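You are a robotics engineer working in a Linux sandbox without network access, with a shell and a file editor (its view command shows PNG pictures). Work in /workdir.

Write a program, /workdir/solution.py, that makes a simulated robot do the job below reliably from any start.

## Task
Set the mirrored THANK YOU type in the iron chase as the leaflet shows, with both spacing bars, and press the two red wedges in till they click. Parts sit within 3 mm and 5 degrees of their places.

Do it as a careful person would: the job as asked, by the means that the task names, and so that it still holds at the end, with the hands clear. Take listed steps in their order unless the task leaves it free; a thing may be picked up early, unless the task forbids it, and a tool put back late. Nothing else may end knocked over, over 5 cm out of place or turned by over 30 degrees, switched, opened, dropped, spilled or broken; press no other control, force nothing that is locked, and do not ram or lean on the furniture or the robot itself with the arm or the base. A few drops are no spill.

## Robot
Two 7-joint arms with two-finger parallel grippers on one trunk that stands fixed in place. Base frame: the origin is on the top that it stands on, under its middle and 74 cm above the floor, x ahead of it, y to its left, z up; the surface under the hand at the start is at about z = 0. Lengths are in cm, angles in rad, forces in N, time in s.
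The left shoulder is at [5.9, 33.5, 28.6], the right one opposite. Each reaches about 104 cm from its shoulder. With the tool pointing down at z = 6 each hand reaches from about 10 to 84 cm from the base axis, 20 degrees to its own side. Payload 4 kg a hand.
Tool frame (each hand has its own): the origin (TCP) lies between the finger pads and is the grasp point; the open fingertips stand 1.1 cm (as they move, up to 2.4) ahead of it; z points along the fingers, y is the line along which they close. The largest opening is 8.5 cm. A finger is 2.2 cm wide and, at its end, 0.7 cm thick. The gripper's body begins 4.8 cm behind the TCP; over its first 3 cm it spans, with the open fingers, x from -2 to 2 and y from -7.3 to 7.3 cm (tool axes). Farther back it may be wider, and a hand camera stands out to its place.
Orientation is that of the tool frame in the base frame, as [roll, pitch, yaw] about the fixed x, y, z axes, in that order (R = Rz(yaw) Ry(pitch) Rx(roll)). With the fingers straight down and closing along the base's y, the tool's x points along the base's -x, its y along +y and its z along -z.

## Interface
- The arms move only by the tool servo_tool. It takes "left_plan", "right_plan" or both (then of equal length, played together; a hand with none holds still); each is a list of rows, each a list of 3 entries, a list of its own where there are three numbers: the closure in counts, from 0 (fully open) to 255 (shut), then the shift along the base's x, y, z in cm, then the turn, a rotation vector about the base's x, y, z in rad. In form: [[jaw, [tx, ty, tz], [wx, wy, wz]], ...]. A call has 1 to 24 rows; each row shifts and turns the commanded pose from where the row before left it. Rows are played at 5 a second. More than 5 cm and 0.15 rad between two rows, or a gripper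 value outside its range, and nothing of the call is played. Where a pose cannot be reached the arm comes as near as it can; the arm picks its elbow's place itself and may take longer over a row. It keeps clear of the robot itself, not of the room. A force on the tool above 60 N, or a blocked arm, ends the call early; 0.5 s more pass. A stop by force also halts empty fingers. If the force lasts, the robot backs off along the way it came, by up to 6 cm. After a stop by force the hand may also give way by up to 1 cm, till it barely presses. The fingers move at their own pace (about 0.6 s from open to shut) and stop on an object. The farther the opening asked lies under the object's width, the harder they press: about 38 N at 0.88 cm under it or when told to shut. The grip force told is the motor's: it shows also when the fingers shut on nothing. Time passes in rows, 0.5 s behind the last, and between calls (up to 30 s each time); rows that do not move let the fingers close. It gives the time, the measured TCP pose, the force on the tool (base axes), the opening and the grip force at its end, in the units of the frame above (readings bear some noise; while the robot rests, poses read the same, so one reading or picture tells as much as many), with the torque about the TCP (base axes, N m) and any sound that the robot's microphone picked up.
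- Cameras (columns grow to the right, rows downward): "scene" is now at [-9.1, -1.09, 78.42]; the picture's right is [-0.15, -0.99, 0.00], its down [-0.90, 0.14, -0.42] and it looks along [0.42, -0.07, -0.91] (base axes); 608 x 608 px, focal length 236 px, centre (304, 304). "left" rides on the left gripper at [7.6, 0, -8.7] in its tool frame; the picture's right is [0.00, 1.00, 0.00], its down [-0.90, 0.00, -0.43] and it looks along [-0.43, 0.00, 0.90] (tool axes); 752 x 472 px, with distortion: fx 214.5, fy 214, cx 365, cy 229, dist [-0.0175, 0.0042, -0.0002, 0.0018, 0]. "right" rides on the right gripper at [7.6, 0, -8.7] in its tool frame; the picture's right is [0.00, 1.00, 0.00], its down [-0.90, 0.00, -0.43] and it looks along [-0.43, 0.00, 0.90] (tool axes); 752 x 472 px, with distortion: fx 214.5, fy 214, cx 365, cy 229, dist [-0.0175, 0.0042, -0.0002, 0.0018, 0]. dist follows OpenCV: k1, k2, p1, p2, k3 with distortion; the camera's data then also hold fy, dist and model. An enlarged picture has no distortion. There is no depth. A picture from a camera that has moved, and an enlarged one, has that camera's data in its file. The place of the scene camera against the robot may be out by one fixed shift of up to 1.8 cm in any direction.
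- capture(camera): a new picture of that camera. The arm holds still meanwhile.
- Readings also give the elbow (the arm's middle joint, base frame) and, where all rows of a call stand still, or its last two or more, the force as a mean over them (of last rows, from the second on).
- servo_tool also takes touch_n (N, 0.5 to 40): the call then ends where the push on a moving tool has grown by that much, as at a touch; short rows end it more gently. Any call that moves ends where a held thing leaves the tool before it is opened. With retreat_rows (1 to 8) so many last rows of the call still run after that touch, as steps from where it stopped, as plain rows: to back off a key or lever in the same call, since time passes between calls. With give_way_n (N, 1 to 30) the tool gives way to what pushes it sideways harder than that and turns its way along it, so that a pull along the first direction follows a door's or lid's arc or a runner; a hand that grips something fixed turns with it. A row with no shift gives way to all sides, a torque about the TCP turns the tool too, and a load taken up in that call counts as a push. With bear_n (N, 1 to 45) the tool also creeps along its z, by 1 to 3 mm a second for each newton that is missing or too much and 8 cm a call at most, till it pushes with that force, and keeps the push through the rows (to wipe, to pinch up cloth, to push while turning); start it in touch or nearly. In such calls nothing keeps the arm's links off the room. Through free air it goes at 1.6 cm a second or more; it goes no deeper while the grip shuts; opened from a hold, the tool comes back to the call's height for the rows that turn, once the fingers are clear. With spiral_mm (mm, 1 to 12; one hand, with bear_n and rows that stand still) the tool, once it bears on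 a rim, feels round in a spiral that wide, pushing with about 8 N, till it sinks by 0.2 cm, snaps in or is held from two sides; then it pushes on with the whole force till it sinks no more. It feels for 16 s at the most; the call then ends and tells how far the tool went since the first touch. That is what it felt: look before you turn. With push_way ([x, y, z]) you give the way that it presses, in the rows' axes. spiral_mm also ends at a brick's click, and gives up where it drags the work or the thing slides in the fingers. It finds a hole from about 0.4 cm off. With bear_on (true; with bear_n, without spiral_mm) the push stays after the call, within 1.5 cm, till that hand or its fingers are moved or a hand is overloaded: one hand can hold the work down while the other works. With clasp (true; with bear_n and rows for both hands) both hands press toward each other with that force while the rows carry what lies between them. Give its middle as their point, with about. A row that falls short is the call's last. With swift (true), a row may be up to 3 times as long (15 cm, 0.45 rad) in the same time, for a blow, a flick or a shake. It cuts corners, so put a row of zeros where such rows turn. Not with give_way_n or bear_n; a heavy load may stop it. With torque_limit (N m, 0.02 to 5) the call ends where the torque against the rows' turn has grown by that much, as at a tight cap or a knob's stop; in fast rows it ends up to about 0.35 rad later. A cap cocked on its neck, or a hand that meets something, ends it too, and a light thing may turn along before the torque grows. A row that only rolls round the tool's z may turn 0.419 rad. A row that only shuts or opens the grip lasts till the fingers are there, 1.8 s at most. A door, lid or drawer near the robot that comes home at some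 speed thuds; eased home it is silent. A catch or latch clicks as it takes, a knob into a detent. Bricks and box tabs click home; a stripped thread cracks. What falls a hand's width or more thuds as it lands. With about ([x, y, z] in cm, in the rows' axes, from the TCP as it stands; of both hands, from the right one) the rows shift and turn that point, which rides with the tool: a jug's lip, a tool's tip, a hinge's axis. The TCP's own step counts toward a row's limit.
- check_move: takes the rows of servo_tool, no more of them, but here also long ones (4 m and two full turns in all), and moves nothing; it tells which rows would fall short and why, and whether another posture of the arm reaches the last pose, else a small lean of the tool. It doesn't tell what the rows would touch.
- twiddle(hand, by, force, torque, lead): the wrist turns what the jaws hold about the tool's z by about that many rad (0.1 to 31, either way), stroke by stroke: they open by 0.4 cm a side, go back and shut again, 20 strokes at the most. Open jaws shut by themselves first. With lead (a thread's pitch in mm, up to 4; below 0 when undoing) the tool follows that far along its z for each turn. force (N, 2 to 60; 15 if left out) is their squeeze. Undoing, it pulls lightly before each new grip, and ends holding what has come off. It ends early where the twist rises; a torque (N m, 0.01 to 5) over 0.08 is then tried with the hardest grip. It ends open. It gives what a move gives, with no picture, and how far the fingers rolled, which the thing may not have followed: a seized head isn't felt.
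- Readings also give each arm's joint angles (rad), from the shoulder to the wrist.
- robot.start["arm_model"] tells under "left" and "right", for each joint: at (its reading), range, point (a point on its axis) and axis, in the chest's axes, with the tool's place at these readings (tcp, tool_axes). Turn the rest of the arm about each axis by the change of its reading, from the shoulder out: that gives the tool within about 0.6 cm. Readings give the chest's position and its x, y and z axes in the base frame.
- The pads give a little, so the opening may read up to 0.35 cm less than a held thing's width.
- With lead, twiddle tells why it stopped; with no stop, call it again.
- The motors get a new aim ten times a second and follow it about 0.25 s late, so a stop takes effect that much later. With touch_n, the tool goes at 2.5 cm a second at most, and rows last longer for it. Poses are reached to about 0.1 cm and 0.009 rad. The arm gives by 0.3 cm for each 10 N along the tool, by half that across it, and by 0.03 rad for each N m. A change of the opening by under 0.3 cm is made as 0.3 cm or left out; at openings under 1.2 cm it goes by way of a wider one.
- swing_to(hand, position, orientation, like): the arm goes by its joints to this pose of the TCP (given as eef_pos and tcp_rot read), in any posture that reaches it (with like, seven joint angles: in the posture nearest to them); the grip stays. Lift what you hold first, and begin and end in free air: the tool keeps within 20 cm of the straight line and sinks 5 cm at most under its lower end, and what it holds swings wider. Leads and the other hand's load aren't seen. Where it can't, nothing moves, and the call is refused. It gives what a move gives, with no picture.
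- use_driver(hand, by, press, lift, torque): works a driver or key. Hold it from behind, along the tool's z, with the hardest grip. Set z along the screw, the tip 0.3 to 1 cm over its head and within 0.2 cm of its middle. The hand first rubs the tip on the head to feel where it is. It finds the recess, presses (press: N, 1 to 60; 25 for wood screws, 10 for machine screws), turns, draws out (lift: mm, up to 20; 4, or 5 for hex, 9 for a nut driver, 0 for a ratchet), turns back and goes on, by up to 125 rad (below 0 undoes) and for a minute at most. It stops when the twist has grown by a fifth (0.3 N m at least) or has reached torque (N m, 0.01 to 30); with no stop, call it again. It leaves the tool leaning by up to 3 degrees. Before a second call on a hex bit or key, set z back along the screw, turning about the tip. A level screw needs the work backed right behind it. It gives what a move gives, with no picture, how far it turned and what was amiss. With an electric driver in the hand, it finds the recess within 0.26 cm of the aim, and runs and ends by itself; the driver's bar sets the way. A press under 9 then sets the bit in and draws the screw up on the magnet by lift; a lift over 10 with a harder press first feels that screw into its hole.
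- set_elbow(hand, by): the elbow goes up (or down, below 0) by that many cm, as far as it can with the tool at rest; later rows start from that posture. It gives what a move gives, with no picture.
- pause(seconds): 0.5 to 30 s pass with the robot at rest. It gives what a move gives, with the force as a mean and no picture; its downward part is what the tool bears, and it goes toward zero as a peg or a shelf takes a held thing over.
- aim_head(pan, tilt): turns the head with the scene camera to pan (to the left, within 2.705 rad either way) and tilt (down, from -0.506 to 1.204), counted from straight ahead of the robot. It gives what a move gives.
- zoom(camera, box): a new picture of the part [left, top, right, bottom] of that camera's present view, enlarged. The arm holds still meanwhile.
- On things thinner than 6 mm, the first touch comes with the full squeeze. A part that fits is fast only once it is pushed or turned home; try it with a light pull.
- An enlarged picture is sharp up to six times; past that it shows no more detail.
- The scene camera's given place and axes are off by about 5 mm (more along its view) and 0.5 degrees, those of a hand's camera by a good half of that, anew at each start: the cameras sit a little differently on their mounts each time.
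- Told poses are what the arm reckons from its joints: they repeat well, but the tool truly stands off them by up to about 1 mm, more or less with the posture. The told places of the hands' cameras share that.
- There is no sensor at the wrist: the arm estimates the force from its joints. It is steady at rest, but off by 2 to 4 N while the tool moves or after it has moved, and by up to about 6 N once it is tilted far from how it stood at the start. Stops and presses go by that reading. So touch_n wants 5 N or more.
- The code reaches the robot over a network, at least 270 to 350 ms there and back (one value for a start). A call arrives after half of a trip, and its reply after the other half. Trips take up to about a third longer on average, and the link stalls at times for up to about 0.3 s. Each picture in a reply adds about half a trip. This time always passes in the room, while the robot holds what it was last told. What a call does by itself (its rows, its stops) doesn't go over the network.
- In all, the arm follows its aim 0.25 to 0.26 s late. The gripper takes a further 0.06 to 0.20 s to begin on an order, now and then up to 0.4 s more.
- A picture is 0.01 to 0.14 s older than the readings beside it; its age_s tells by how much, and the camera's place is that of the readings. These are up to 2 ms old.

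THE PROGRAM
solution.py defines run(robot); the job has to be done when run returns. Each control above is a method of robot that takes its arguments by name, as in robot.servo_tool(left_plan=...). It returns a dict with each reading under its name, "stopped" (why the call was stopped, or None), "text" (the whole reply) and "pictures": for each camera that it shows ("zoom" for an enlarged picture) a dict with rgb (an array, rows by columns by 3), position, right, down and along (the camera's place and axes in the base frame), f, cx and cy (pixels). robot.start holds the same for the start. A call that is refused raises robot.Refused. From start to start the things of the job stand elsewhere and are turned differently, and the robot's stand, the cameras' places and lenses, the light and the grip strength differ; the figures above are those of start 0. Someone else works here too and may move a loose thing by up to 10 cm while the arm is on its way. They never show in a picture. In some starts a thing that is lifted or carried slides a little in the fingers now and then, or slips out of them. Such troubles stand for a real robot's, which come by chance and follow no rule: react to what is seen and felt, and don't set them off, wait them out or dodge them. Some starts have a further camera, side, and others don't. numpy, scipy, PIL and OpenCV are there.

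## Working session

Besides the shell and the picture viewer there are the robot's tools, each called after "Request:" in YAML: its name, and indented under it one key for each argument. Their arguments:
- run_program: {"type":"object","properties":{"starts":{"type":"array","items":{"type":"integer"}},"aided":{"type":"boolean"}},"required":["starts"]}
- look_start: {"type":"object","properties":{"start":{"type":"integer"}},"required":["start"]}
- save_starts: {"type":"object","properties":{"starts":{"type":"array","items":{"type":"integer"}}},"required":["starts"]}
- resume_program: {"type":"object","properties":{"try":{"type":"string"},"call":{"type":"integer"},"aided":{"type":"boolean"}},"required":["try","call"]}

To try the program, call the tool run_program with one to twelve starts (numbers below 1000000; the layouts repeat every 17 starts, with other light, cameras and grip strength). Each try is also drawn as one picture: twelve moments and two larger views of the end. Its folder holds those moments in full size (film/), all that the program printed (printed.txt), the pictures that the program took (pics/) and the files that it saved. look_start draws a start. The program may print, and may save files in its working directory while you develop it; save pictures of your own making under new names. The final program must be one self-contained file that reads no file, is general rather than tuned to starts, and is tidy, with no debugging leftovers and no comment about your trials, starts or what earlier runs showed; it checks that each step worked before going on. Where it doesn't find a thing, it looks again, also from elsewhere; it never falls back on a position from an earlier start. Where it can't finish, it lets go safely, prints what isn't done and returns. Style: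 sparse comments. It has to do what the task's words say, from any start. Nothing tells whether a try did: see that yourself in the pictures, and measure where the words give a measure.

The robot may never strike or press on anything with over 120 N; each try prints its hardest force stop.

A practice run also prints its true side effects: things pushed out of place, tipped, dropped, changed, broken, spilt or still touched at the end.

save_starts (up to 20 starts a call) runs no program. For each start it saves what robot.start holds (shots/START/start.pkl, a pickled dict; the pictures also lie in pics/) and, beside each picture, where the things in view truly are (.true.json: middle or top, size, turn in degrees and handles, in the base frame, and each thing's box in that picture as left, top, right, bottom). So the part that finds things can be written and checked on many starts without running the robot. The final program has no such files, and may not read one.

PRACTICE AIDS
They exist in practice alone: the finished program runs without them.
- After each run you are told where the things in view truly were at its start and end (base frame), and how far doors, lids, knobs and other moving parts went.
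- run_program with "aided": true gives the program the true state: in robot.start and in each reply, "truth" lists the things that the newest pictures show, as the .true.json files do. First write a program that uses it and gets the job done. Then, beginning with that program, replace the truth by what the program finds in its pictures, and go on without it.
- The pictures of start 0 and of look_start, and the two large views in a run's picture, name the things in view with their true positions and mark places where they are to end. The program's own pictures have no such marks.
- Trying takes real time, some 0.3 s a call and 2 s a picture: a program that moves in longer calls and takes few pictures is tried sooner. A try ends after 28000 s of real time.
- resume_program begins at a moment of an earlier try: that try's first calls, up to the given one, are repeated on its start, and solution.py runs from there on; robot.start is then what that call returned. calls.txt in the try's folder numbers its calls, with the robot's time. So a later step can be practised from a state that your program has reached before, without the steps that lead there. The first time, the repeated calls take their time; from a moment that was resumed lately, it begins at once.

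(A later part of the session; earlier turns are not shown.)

Request:
run_program:
  starts: [5,27]

```text
start 5: the program ran to its end; ended at 118 s after 58 calls; force stops 0; side effects: none; picture: runs/014_start5/film.png
truly, at the start (base frame, cm): iron chase middle [16.4, -18.2, 0.9], turned 88.0 degrees; letter t block middle [40.8, -30.8, 1.2], turned 62.0 degrees; letter h block middle [41.6, -5.9, 1.2], turned 165.0 degrees; letter a block middle [32.7, -17.4, 1.2], turned 175.0 degrees; letter n block middle [24.8, 2.1, 1.2], turned -8.0 degrees; letter k block middle [14.1, 13.7, 1.2], turned 69.0 degrees; star block middle [46.9, 3.4, 1.2], turned 134.0 degrees; letter y block middle [24.9, -5.7, 1.2], turned 115.0 degrees; letter o block middle [40.0, 5.1, 1.2], turned -131.0 degrees; letter u block middle [44.6, -18.0, 1.2], turned 133.0 degrees; heart block middle [27.8, 29.8, 1.2], turned -147.0 degrees; spacing bar middle [29.1, 15.0, 0.7], turned -152.0 degrees; spacing bar middle [44.9, 19.2, 0.7], turned 69.0 degrees; red wedge middle [23.2, -31.5, 1.1], turned -118.0 degrees; red wedge middle [39.0, -22.1, 1.1], turned 142.0 degrees; stamp handle middle [42.0, -39.0, 3.8], turned 90.0 degrees
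truly, at the end (base frame, cm): iron chase middle [16.4, -18.2, 0.9], turned 88.0 degrees; letter t block middle [40.8, -30.8, 1.2], turned 62.0 degrees; letter h block middle [41.6, -5.9, 1.2], turned 165.0 degrees; letter a block middle [32.7, -17.4, 1.2], turned 175.0 degrees; letter n block middle [24.8, 2.1, 1.2], turned -8.0 degrees; letter k block middle [14.1, 13.7, 1.2], turned 69.0 degrees; star block middle [46.9, 3.4, 1.2], turned 134.0 degrees; letter y block middle [24.9, -5.7, 1.2], turned 115.0 degrees; letter o block middle [40.0, 5.1, 1.2], turned -131.0 degrees; letter u block middle [44.6, -18.0, 1.2], turned 133.0 degrees; heart block middle [27.8, 29.8, 1.2], turned -147.0 degrees; spacing bar middle [29.1, 15.0, 0.7], turned -152.0 degrees; spacing bar middle [44.9, 19.2, 0.7], turned 69.0 degrees; red wedge middle [23.2, -31.5, 1.1], turned -118.0 degrees; red wedge middle [39.0, -22.1, 1.1], turned 142.0 degrees; leaflet middle [62.2, -4.5, 13.3], turned -91.0 degrees
R          0.0 [-2.25 -0.74 -1.29  1.75 -0.7   1.63 -2.12] [ 23.42 -10.03  59.2 ] [0. 0. 0.] [-0.1   0.11  0.    1.78  0.    1.25  3.04]
Rpark      14.5 [-3.06 -0.38 -1.98  1.22 -0.35  1.75  0.39] [ 21.89 -30.31  67.51] [ 0.3   0.09 -0.14] [-0.6   0.22  0.    1.25  0.    1.68 -0.  ]
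unflip     21.7 [-0.6   0.22  0.01  1.25 -0.01  1.67  0.01] [ 13.2  -38.62  69.7 ] [0. 0. 0.] [-0.6   0.22  0.    1.25  0.01  1.67  0.  ]
time: 21.7
left_eef_pos: [45.25, 8.25, 30.94]
left_tcp_rot: [-3.141, 0.0, -3.14]
left_force: [-0.2, 0.1, 0.0]
left_moment: [-0.02, -0.02, 0.01]
left_grip_width: 8.52
left_finger_force: 0.1
left_joint 
L          21.7 [ 0.31  0.41 -0.38  1.37  0.15  1.4   2.45] [21.81 28.5  67.28] [ 0.   0.  -0.1] [ 0.56  0.38  0.    1.38  0.    1.38 -2.58]
0          30.0 [ 0.54  0.23  0.06  1.59 -0.02  1.32  0.02] [14.42 28.61 69.6 ] [-0.16 -0.17 -0.22] [ 0.5   0.23  0.    1.59  0.    1.32 -0.  ]
-1.3       34.2 [ 0.43  0.23 -0.09  1.58  0.02  1.32  1.29] [14.9 29.6 69.6] [ 0.53 -0.34  0.35] [ 0.5   0.23  0.    1.59  0.    1.33 -1.3 ]
-2.6       38.5 [ 0.26  0.24 -0.3   1.58  0.07  1.32  2.53] [15.7  31.02 69.49] [-0.08  0.03 -0.01] [ 0.5   0.23  0.    1.59  0.    1.33 -2.6 ]
0          46.6 [ 0.53  0.23  0.04  1.59 -0.01  1.32  0.02] [14.5  28.69 69.6 ] [ 0.26 -0.22 -0.13] [ 0.5   0.23  0.    1.59  0.    1.33 -0.  ]
2.6        59.1 [ 1.38  0.4   1.26  1.61 -0.38  1.41 -2.17] [10.21 16.71 67.21] [ 0.19 -0.13 -0.08] [ 0.5   0.23  0.    1.59 -0.    1.33  2.6 ]
-1         72.6 [ 1.2   0.3   0.94  1.61 -0.24  1.36  1.26] [11.41 21.29 68.69] [-0.16 -0.13 -0.12] [ 0.5   0.23  0.    1.59 -0.    1.33 -1.  ]
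0          76.3 [ 1.34  0.37  1.19  1.61 -0.34  1.4   0.39] [10.49 17.99 67.68] [-0.2  -0.06  0.34] [ 0.5   0.23  0.    1.59  0.    1.33 -0.  ]
far0       80.5 [ 1.12  0.71  0.77  0.95 -0.5   1.54  0.28] [18.8   8.27 60.21] [0.65 0.51 0.23] [ 0.8   0.65  0.    0.93  0.    1.46 -0.  ]
far-2.6    89.8 [ 0.87  0.86  0.37  0.55 -0.32  1.85  2.72] [27.08  8.99 55.91] [ 0.11  0.02 -0.71] [ 0.77  0.85  0.    0.54  0.05  1.84 -2.61]
far2.0     108.4 [ 1.04  0.83  0.66  0.67 -0.38  1.77 -1.83] [22.3   6.3  56.69] [ 0.22  0.28 -0.08] [ 0.85  0.8   0.    0.65 -0.09  1.74  2.03]
far0       117.6 [ 1.04  0.68  0.55  0.94 -0.35  1.5   0.2 ] [20.1  10.38 61.19] [ 0.05  0.09 -0.13] [ 0.8   0.65  0.    0.93 -0.    1.46 -0.  ]

start 27: the program ran to its end; ended at 119 s after 58 calls; force stops 0; side effects: none; picture: runs/014_start27/film.png
truly, at the start (base frame, cm): iron chase middle [39.5, -2.0, 0.9], turned -12.0 degrees; letter t block middle [15.7, 5.7, 1.2], turned 95.0 degrees; letter h block middle [37.7, 17.9, 1.2], turned -78.0 degrees; letter a block middle [44.7, -26.1, 1.2], turned -75.0 degrees; letter n block middle [4.3, 15.7, 1.2], turned -70.0 degrees; letter k block middle [37.5, 12.8, 1.2], turned -100.0 degrees; star block middle [8.7, 5.1, 1.2], turned -36.0 degrees; letter y block middle [23.1, 7.5, 1.2], turned -83.0 degrees; letter o block middle [23.3, -3.7, 1.2], turned -124.0 degrees; letter u block middle [23.0, -27.5, 1.2], turned 129.0 degrees; heart block middle [47.7, -15.2, 1.2], turned -165.0 degrees; spacing bar middle [24.1, 33.8, 0.7], turned -5.0 degrees; spacing bar middle [52.5, 17.0, 0.7], turned 32.0 degrees; red wedge middle [9.3, -9.1, 1.1], turned -8.0 degrees; red wedge middle [41.9, -20.9, 1.1], turned 102.0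 degrees; leaflet middle [62.5, -11.2, 13.3], turned -91.0 degrees
truly, at the end (base frame, cm): iron chase middle [39.5, -2.0, 0.9], turned -12.0 degrees; letter t block middle [15.7, 5.7, 1.2], turned 95.0 degrees; letter h block middle [37.7, 17.9, 1.2], turned -78.0 degrees; letter a block middle [44.7, -26.1, 1.2], turned -75.0 degrees; letter n block middle [4.3, 15.7, 1.2], turned -70.0 degrees; letter k block middle [37.5, 12.8, 1.2], turned -100.0 degrees; star block middle [8.7, 5.1, 1.2], turned -36.0 degrees; letter y block middle [23.1, 7.5, 1.2], turned -83.0 degrees; letter o block middle [23.3, -3.7, 1.2], turned -124.0 degrees; letter u block middle [23.0, -27.5, 1.2], turned 129.0 degrees; heart block middle [47.7, -15.2, 1.2], turned -165.0 degrees; spacing bar middle [24.1, 33.8, 0.7], turned -5.0 degrees; spacing bar middle [52.5, 17.0, 0.7], turned 32.0 degrees; red wedge middle [9.3, -9.1, 1.1], turned -8.0 degrees; red wedge middle [41.9, -20.9, 1.1], turned 102.0 degrees; leaflet middle [62.5, -11.2, 13.3], turned -91.0 degrees
R          0.0 [ 1.99 -0.56  1.19  1.77  0.51  1.59  2.3 ] [ 15.59 -52.41  64.7 ] [0. 0. 0.] [ 0.15 -0.01  0.    1.75  0.    1.41 -2.99]
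Rpark      12.5 [ 1.95 -0.26  2.39  1.26  0.17  1.68 -0.12] [ 11.39 -42.1   69.29] [ 0.52 -0.02  0.26] [-0.6   0.22  0.    1.24  0.    1.68 -0.  ]
unflip     20.0 [-0.56  0.22  0.06  1.25 -0.01  1.67  0.02] [ 13.39 -38.3   69.7 ] [0. 0. 0.] [-0.6   0.22  0.    1.24 -0.    1.68 -0.  ]
time: 20.0
left_eef_pos: [53.5, 9.49, 25.76]
left_tcp_rot: [-3.142, 0.0, 3.141]
left_force: [0.0, 0.1, 0.0]
left_moment: [-0.02, 0.0, 0.0]
left_grip_width: 8.51
left_finger_force: 0.1
left_joint angle
L          20.0 [ 0.18  0.62 -0.51  1.23  0.29  1.36  2.47] [29.8  29.19 63.1 ] [ 0.   0.  -0.1] [ 0.46  0.56  0.    1.25 -0.    1.33 -2.68]
0          28.3 [ 0.47  0.23 -0.03  1.59  0.01  1.32 -0.  ] [14.6  29.21 69.6 ] [-0.18  0.2  -0.08] [ 0.5   0.23  0.    1.59  0.    1.33 -0.  ]
-1.3       32.6 [ 0.32  0.24 -0.23  1.58  0.05  1.33  1.25] [15.49 30.5  69.52] [ 0.12  0.09 -0.12] [ 0.5   0.23  0.    1.59  0.    1.33 -1.3 ]
-2.6       36.8 [ 0.19  0.25 -0.4   1.58  0.1   1.32  2.5 ] [16.1  31.7  69.41] [ 0.09 -0.15 -0.07] [ 0.5   0.23  0.    1.59  0.    1.32 -2.6 ]
0          44.8 [ 0.47  0.23 -0.03  1.59  0.01  1.32 -0.01] [14.59 29.21 69.62] [0.04 0.22 0.08] [ 0.5   0.23  0.    1.59 -0.    1.33  0.  ]
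2.6        56.9 [ 1.36  0.38  1.23  1.61 -0.37  1.41 -2.19] [10.32 17.3  67.4 ] [-0.09  0.1   0.01] [0.5  0.23 0.   1.59 0.   1.33 2.6 ]
-1         71.8 [ 1.2   0.29  0.94  1.61 -0.24  1.36  1.27] [11.39 21.49 68.7 ] [ 0.24 -0.01  0.1 ] [ 0.5   0.23  0.    1.59  0.    1.33 -1.  ]
0          75.5 [ 1.35  0.37  1.2   1.61 -0.35  1.4   0.39] [10.4  17.72 67.6 ] [ 0.03  0.03 -0.11] [ 0.5   0.23  0.    1.59 -0.    1.33  0.  ]
far0       79.7 [ 1.1   0.7   0.71  0.94 -0.46  1.53  0.26] [19.    8.81 60.49] [-0.33 -0.12  0.42] [ 0.8   0.65  0.    0.93 -0.    1.46  0.  ]
far-2.6    90.8 [ 0.87  0.86  0.38  0.55 -0.33  1.85  2.72] [27.    8.91 56.01] [-0.18  0.07 -0.36] [ 0.77  0.85  0.    0.54  0.05  1.84 -2.61]
far2.0     109.4 [ 1.04  0.83  0.64  0.67 -0.36  1.77 -1.83] [22.38  6.48 56.8 ] [-0.4   0.26 -0.05] [ 0.85  0.8   0.    0.65 -0.09  1.74  2.03]
far0       118.6 [ 1.02  0.67  0.51  0.94 -0.33  1.5   0.19] [20.26 10.7  61.3 ] [-0.01  0.04 -0.05] [ 0.8   0.65  0.    0.93 -0.    1.46 -0.  ]
```

```bash
cd /workdir && grep elbow runs/014_start5/log.txt | cut -c1-150
```

```text
   2   4.5~    elbow 0.84 19.4 by 30.0 [13.8, -27.9, 69.6] [-2.73 -0.21 -2.27  1.63 -0.16  1.38 -2.02]
   4   8.2~    elbow 0.43 10.0 by 30.0 [16.39, -29.21, 69.22] [-2.93 -0.25 -2.25  1.46 -0.2   1.53 -1.02]
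   6  12.0~    elbow 0.53 11.0 by 30.0 [19.7, -30.3, 68.28] [-3.06 -0.32 -2.12  1.28 -0.28  1.68  0.  ]
   8  14.5~    elbow 0.57 11.2 by 30.0 [21.89, -30.31, 67.51] [-3.06 -0.38 -1.98  1.22 -0.35  1.75  0.39]
   9  21.7~    elbow 0.21 4.6 by 0.0 [21.81, 28.5, 67.28] [ 0.31  0.41 -0.38  1.37  0.15  1.4   2.45]
  10  23.8~    elbow 0.14 3.3 by 0.0 [19.8, 28.31, 68.1] [ 0.37  0.36 -0.27  1.43  0.09  1.37  1.88]
  11  26.0~    elbow 0.07 1.7 by 0.0 [17.5, 28.19, 68.82] [ 0.44  0.3  -0.12  1.49  0.04  1.35  1.13]
  12  28.3~    elbow 0.02 0.5 by 0.0 [15.29, 28.4, 69.4] [ 0.51  0.25  0.    1.56 -0.    1.33  0.39]
  13  30.0~    elbow 0.01 0.2 by 0.0 [14.42, 28.61, 69.6] [ 0.54  0.23  0.06  1.59 -0.02  1.32  0.02]
  14  32.2~    elbow 0.04 1.0 by 0.0 [14.79, 29.29, 69.59] [ 0.45  0.23 -0.05  1.59  0.01  1.32  0.7 ]
  15  34.2~    elbow 0.05 1.3 by 0.0 [14.9, 29.6, 69.6] [ 0.43  0.23 -0.09  1.58  0.02  1.32  1.29]
  16  36.5~    elbow 0.08 2.1 by 0.0 [15.3, 30.3, 69.51] [ 0.34  0.24 -0.2   1.58  0.05  1.32  1.96]
  17  38.5~    elbow 0.12 2.9 by 0.0 [15.7, 31.02, 69.49] [ 0.26  0.24 -0.3   1.58  0.07  1.32  2.53]
  18  40.6~    elbow 0.09 2.2 by 0.0 [15.4, 30.3, 69.49] [ 0.33  0.24 -0.21  1.58  0.05  1.33  1.9 ]
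  19  42.9~    elbow 0.05 1.4 by 0.0 [14.99, 29.6, 69.6] [ 0.42  0.23 -0.1   1.59  0.03  1.33  1.09]
  20  45.1~    elbow 0.02 0.5 by 0.0 [14.62, 28.89, 69.59] [ 0.5   0.23  0.01  1.59 -0.01  1.32  0.29]
  21  46.6~    elbow 0.01 0.3 by 0.0 [14.5, 28.69, 69.6] [ 0.53  0.23  0.04  1.59 -0.01  1.32  0.02]
  23  51.4~    elbow -0.03 -0.9 by -1.7 [10.9, 19.9, 68.3] [ 1.28  0.33  1.06  1.61 -0.29  1.37 -0.32]
  24  53.6~    elbow -0.53 -12.8 by 0.0 [10.31, 16.0, 66.79] [ 1.38  0.41  1.29  1.61 -0.4   1.43 -1.03]
  26  57.7~    elbow -0.76 -17.5 by 3.7 [10.49, 18.01, 67.7] [ 1.34  0.37  1.19  1.61 -0.34  1.4  -1.93]
  27  59.1~    elbow -0.5 -12.2 by 0.0 [10.21, 16.71, 67.21] [ 1.38  0.4   1.26  1.61 -0.38  1.41 -2.17]
  28  61.2~    elbow -0.37 -9.3 by 0.0 [10.91, 19.7, 68.2] [ 1.28  0.33  1.06  1.61 -0.29  1.38 -1.62]
  30  64.9~    elbow -0.28 -6.9 by -1.0 [11.0, 19.7, 68.19] [ 1.27  0.33  1.07  1.61 -0.29  1.38 -0.78]
  31  66.9~    elbow -0.28 -7.1 by 0.0 [11.49, 21.9, 68.81] [ 1.18  0.29  0.9   1.61 -0.23  1.35 -0.13]
  33  70.8~    elbow -0.21 -5.3 by -1.3 [10.79, 19.9, 68.3] [ 1.28  0.33  1.07  1.61 -0.28  1.37  0.79]
  34  72.6~    elbow -0.31 -7.6 by 0.0 [11.41, 21.29, 68.69] [ 1.2   0.3   0.94  1.61 -0.24  1.36  1.26]
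  35  74.8~    elbow -0.41 -10.1 by 0.0 [10.71, 18.89, 67.99] [ 1.31  0.35  1.13  1.61 -0.32  1.39  0.63]
  36  76.3~    elbow -0.45 -11.0 by 0.0 [10.49, 17.99, 67.68] [ 1.34  0.37  1.19  1.61 -0.34  1.4   0.39]
  38  80.5~    elbow -0.66 -9.9 by 1.7 [18.8, 8.27, 60.21] [ 1.12  0.71  0.77  0.95 -0.5   1.54  0.28]
  39  82.6~    elbow -0.42 -6.0 by 0.0 [20.99, 9.18, 59.9] [ 1.03  0.72  0.61  0.86 -0.41  1.59  0.86]
  40  84.8~    elbow -0.3 -3.7 by 0.0 [24.1, 9.69, 58.5] [ 0.93  0.77  0.44  0.73 -0.33  1.7   1.64]
  42  88.3~    elbow -0.15 -1.6 by -0.7 [26.0, 9.0, 56.8] [ 0.89  0.83  0.43  0.61 -0.36  1.81  2.45]
  43  89.8~    elbow -0.25 -2.4 by -0.5 [27.08, 8.99, 55.91] [ 0.87  0.86  0.37  0.55 -0.32  1.85  2.72]
  44  91.8~    elbow -0.32 -3.1 by 0.0 [26.13, 8.32, 56.11] [ 0.91  0.85  0.45  0.57 -0.36  1.84  2.07]
  45  94.1~    elbow -0.45 -4.5 by 0.0 [24.99, 7.21, 55.9] [ 0.96  0.86  0.6   0.59 -0.45  1.84  1.26]
  47  97.4~    elbow -0.58 -5.7 by 0.7 [23.91, 6.4, 55.91] [ 1.    0.85  0.7   0.62 -0.49  1.83  0.56]
  49 101.2~    elbow -0.64 -6.3 by 1.0 [23.1, 5.6, 55.62] [ 1.03  0.86  0.77  0.62 -0.52  1.83 -0.28]
  51 104.7~    elbow -0.7 -7.3 by 1.4 [22.49, 5.99, 56.31] [ 1.04  0.84  0.72  0.66 -0.45  1.79 -1.02]
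  53 108.4~    elbow -0.66 -7.0 by 1.2 [22.3, 6.3, 56.69] [ 1.04  0.83  0.66  0.67 -0.38  1.77 -1.83]
  54 110.6~    elbow -0.36 -4.6 by 0.0 [22.0, 8.49, 58.79] [ 1.01  0.76  0.51  0.77 -0.28  1.66 -1.14]
  56 114.4~    elbow -0.2 -3.0 by -0.9 [20.8, 9.72, 60.42] [ 1.03  0.71  0.54  0.88 -0.34  1.56 -0.31]
  58 117.6~    elbow -0.26 -4.1 by -0.8 [20.1, 10.38, 61.19] [ 1.04  0.68  0.55  0.94 -0.35  1.5   0.2 ]
```

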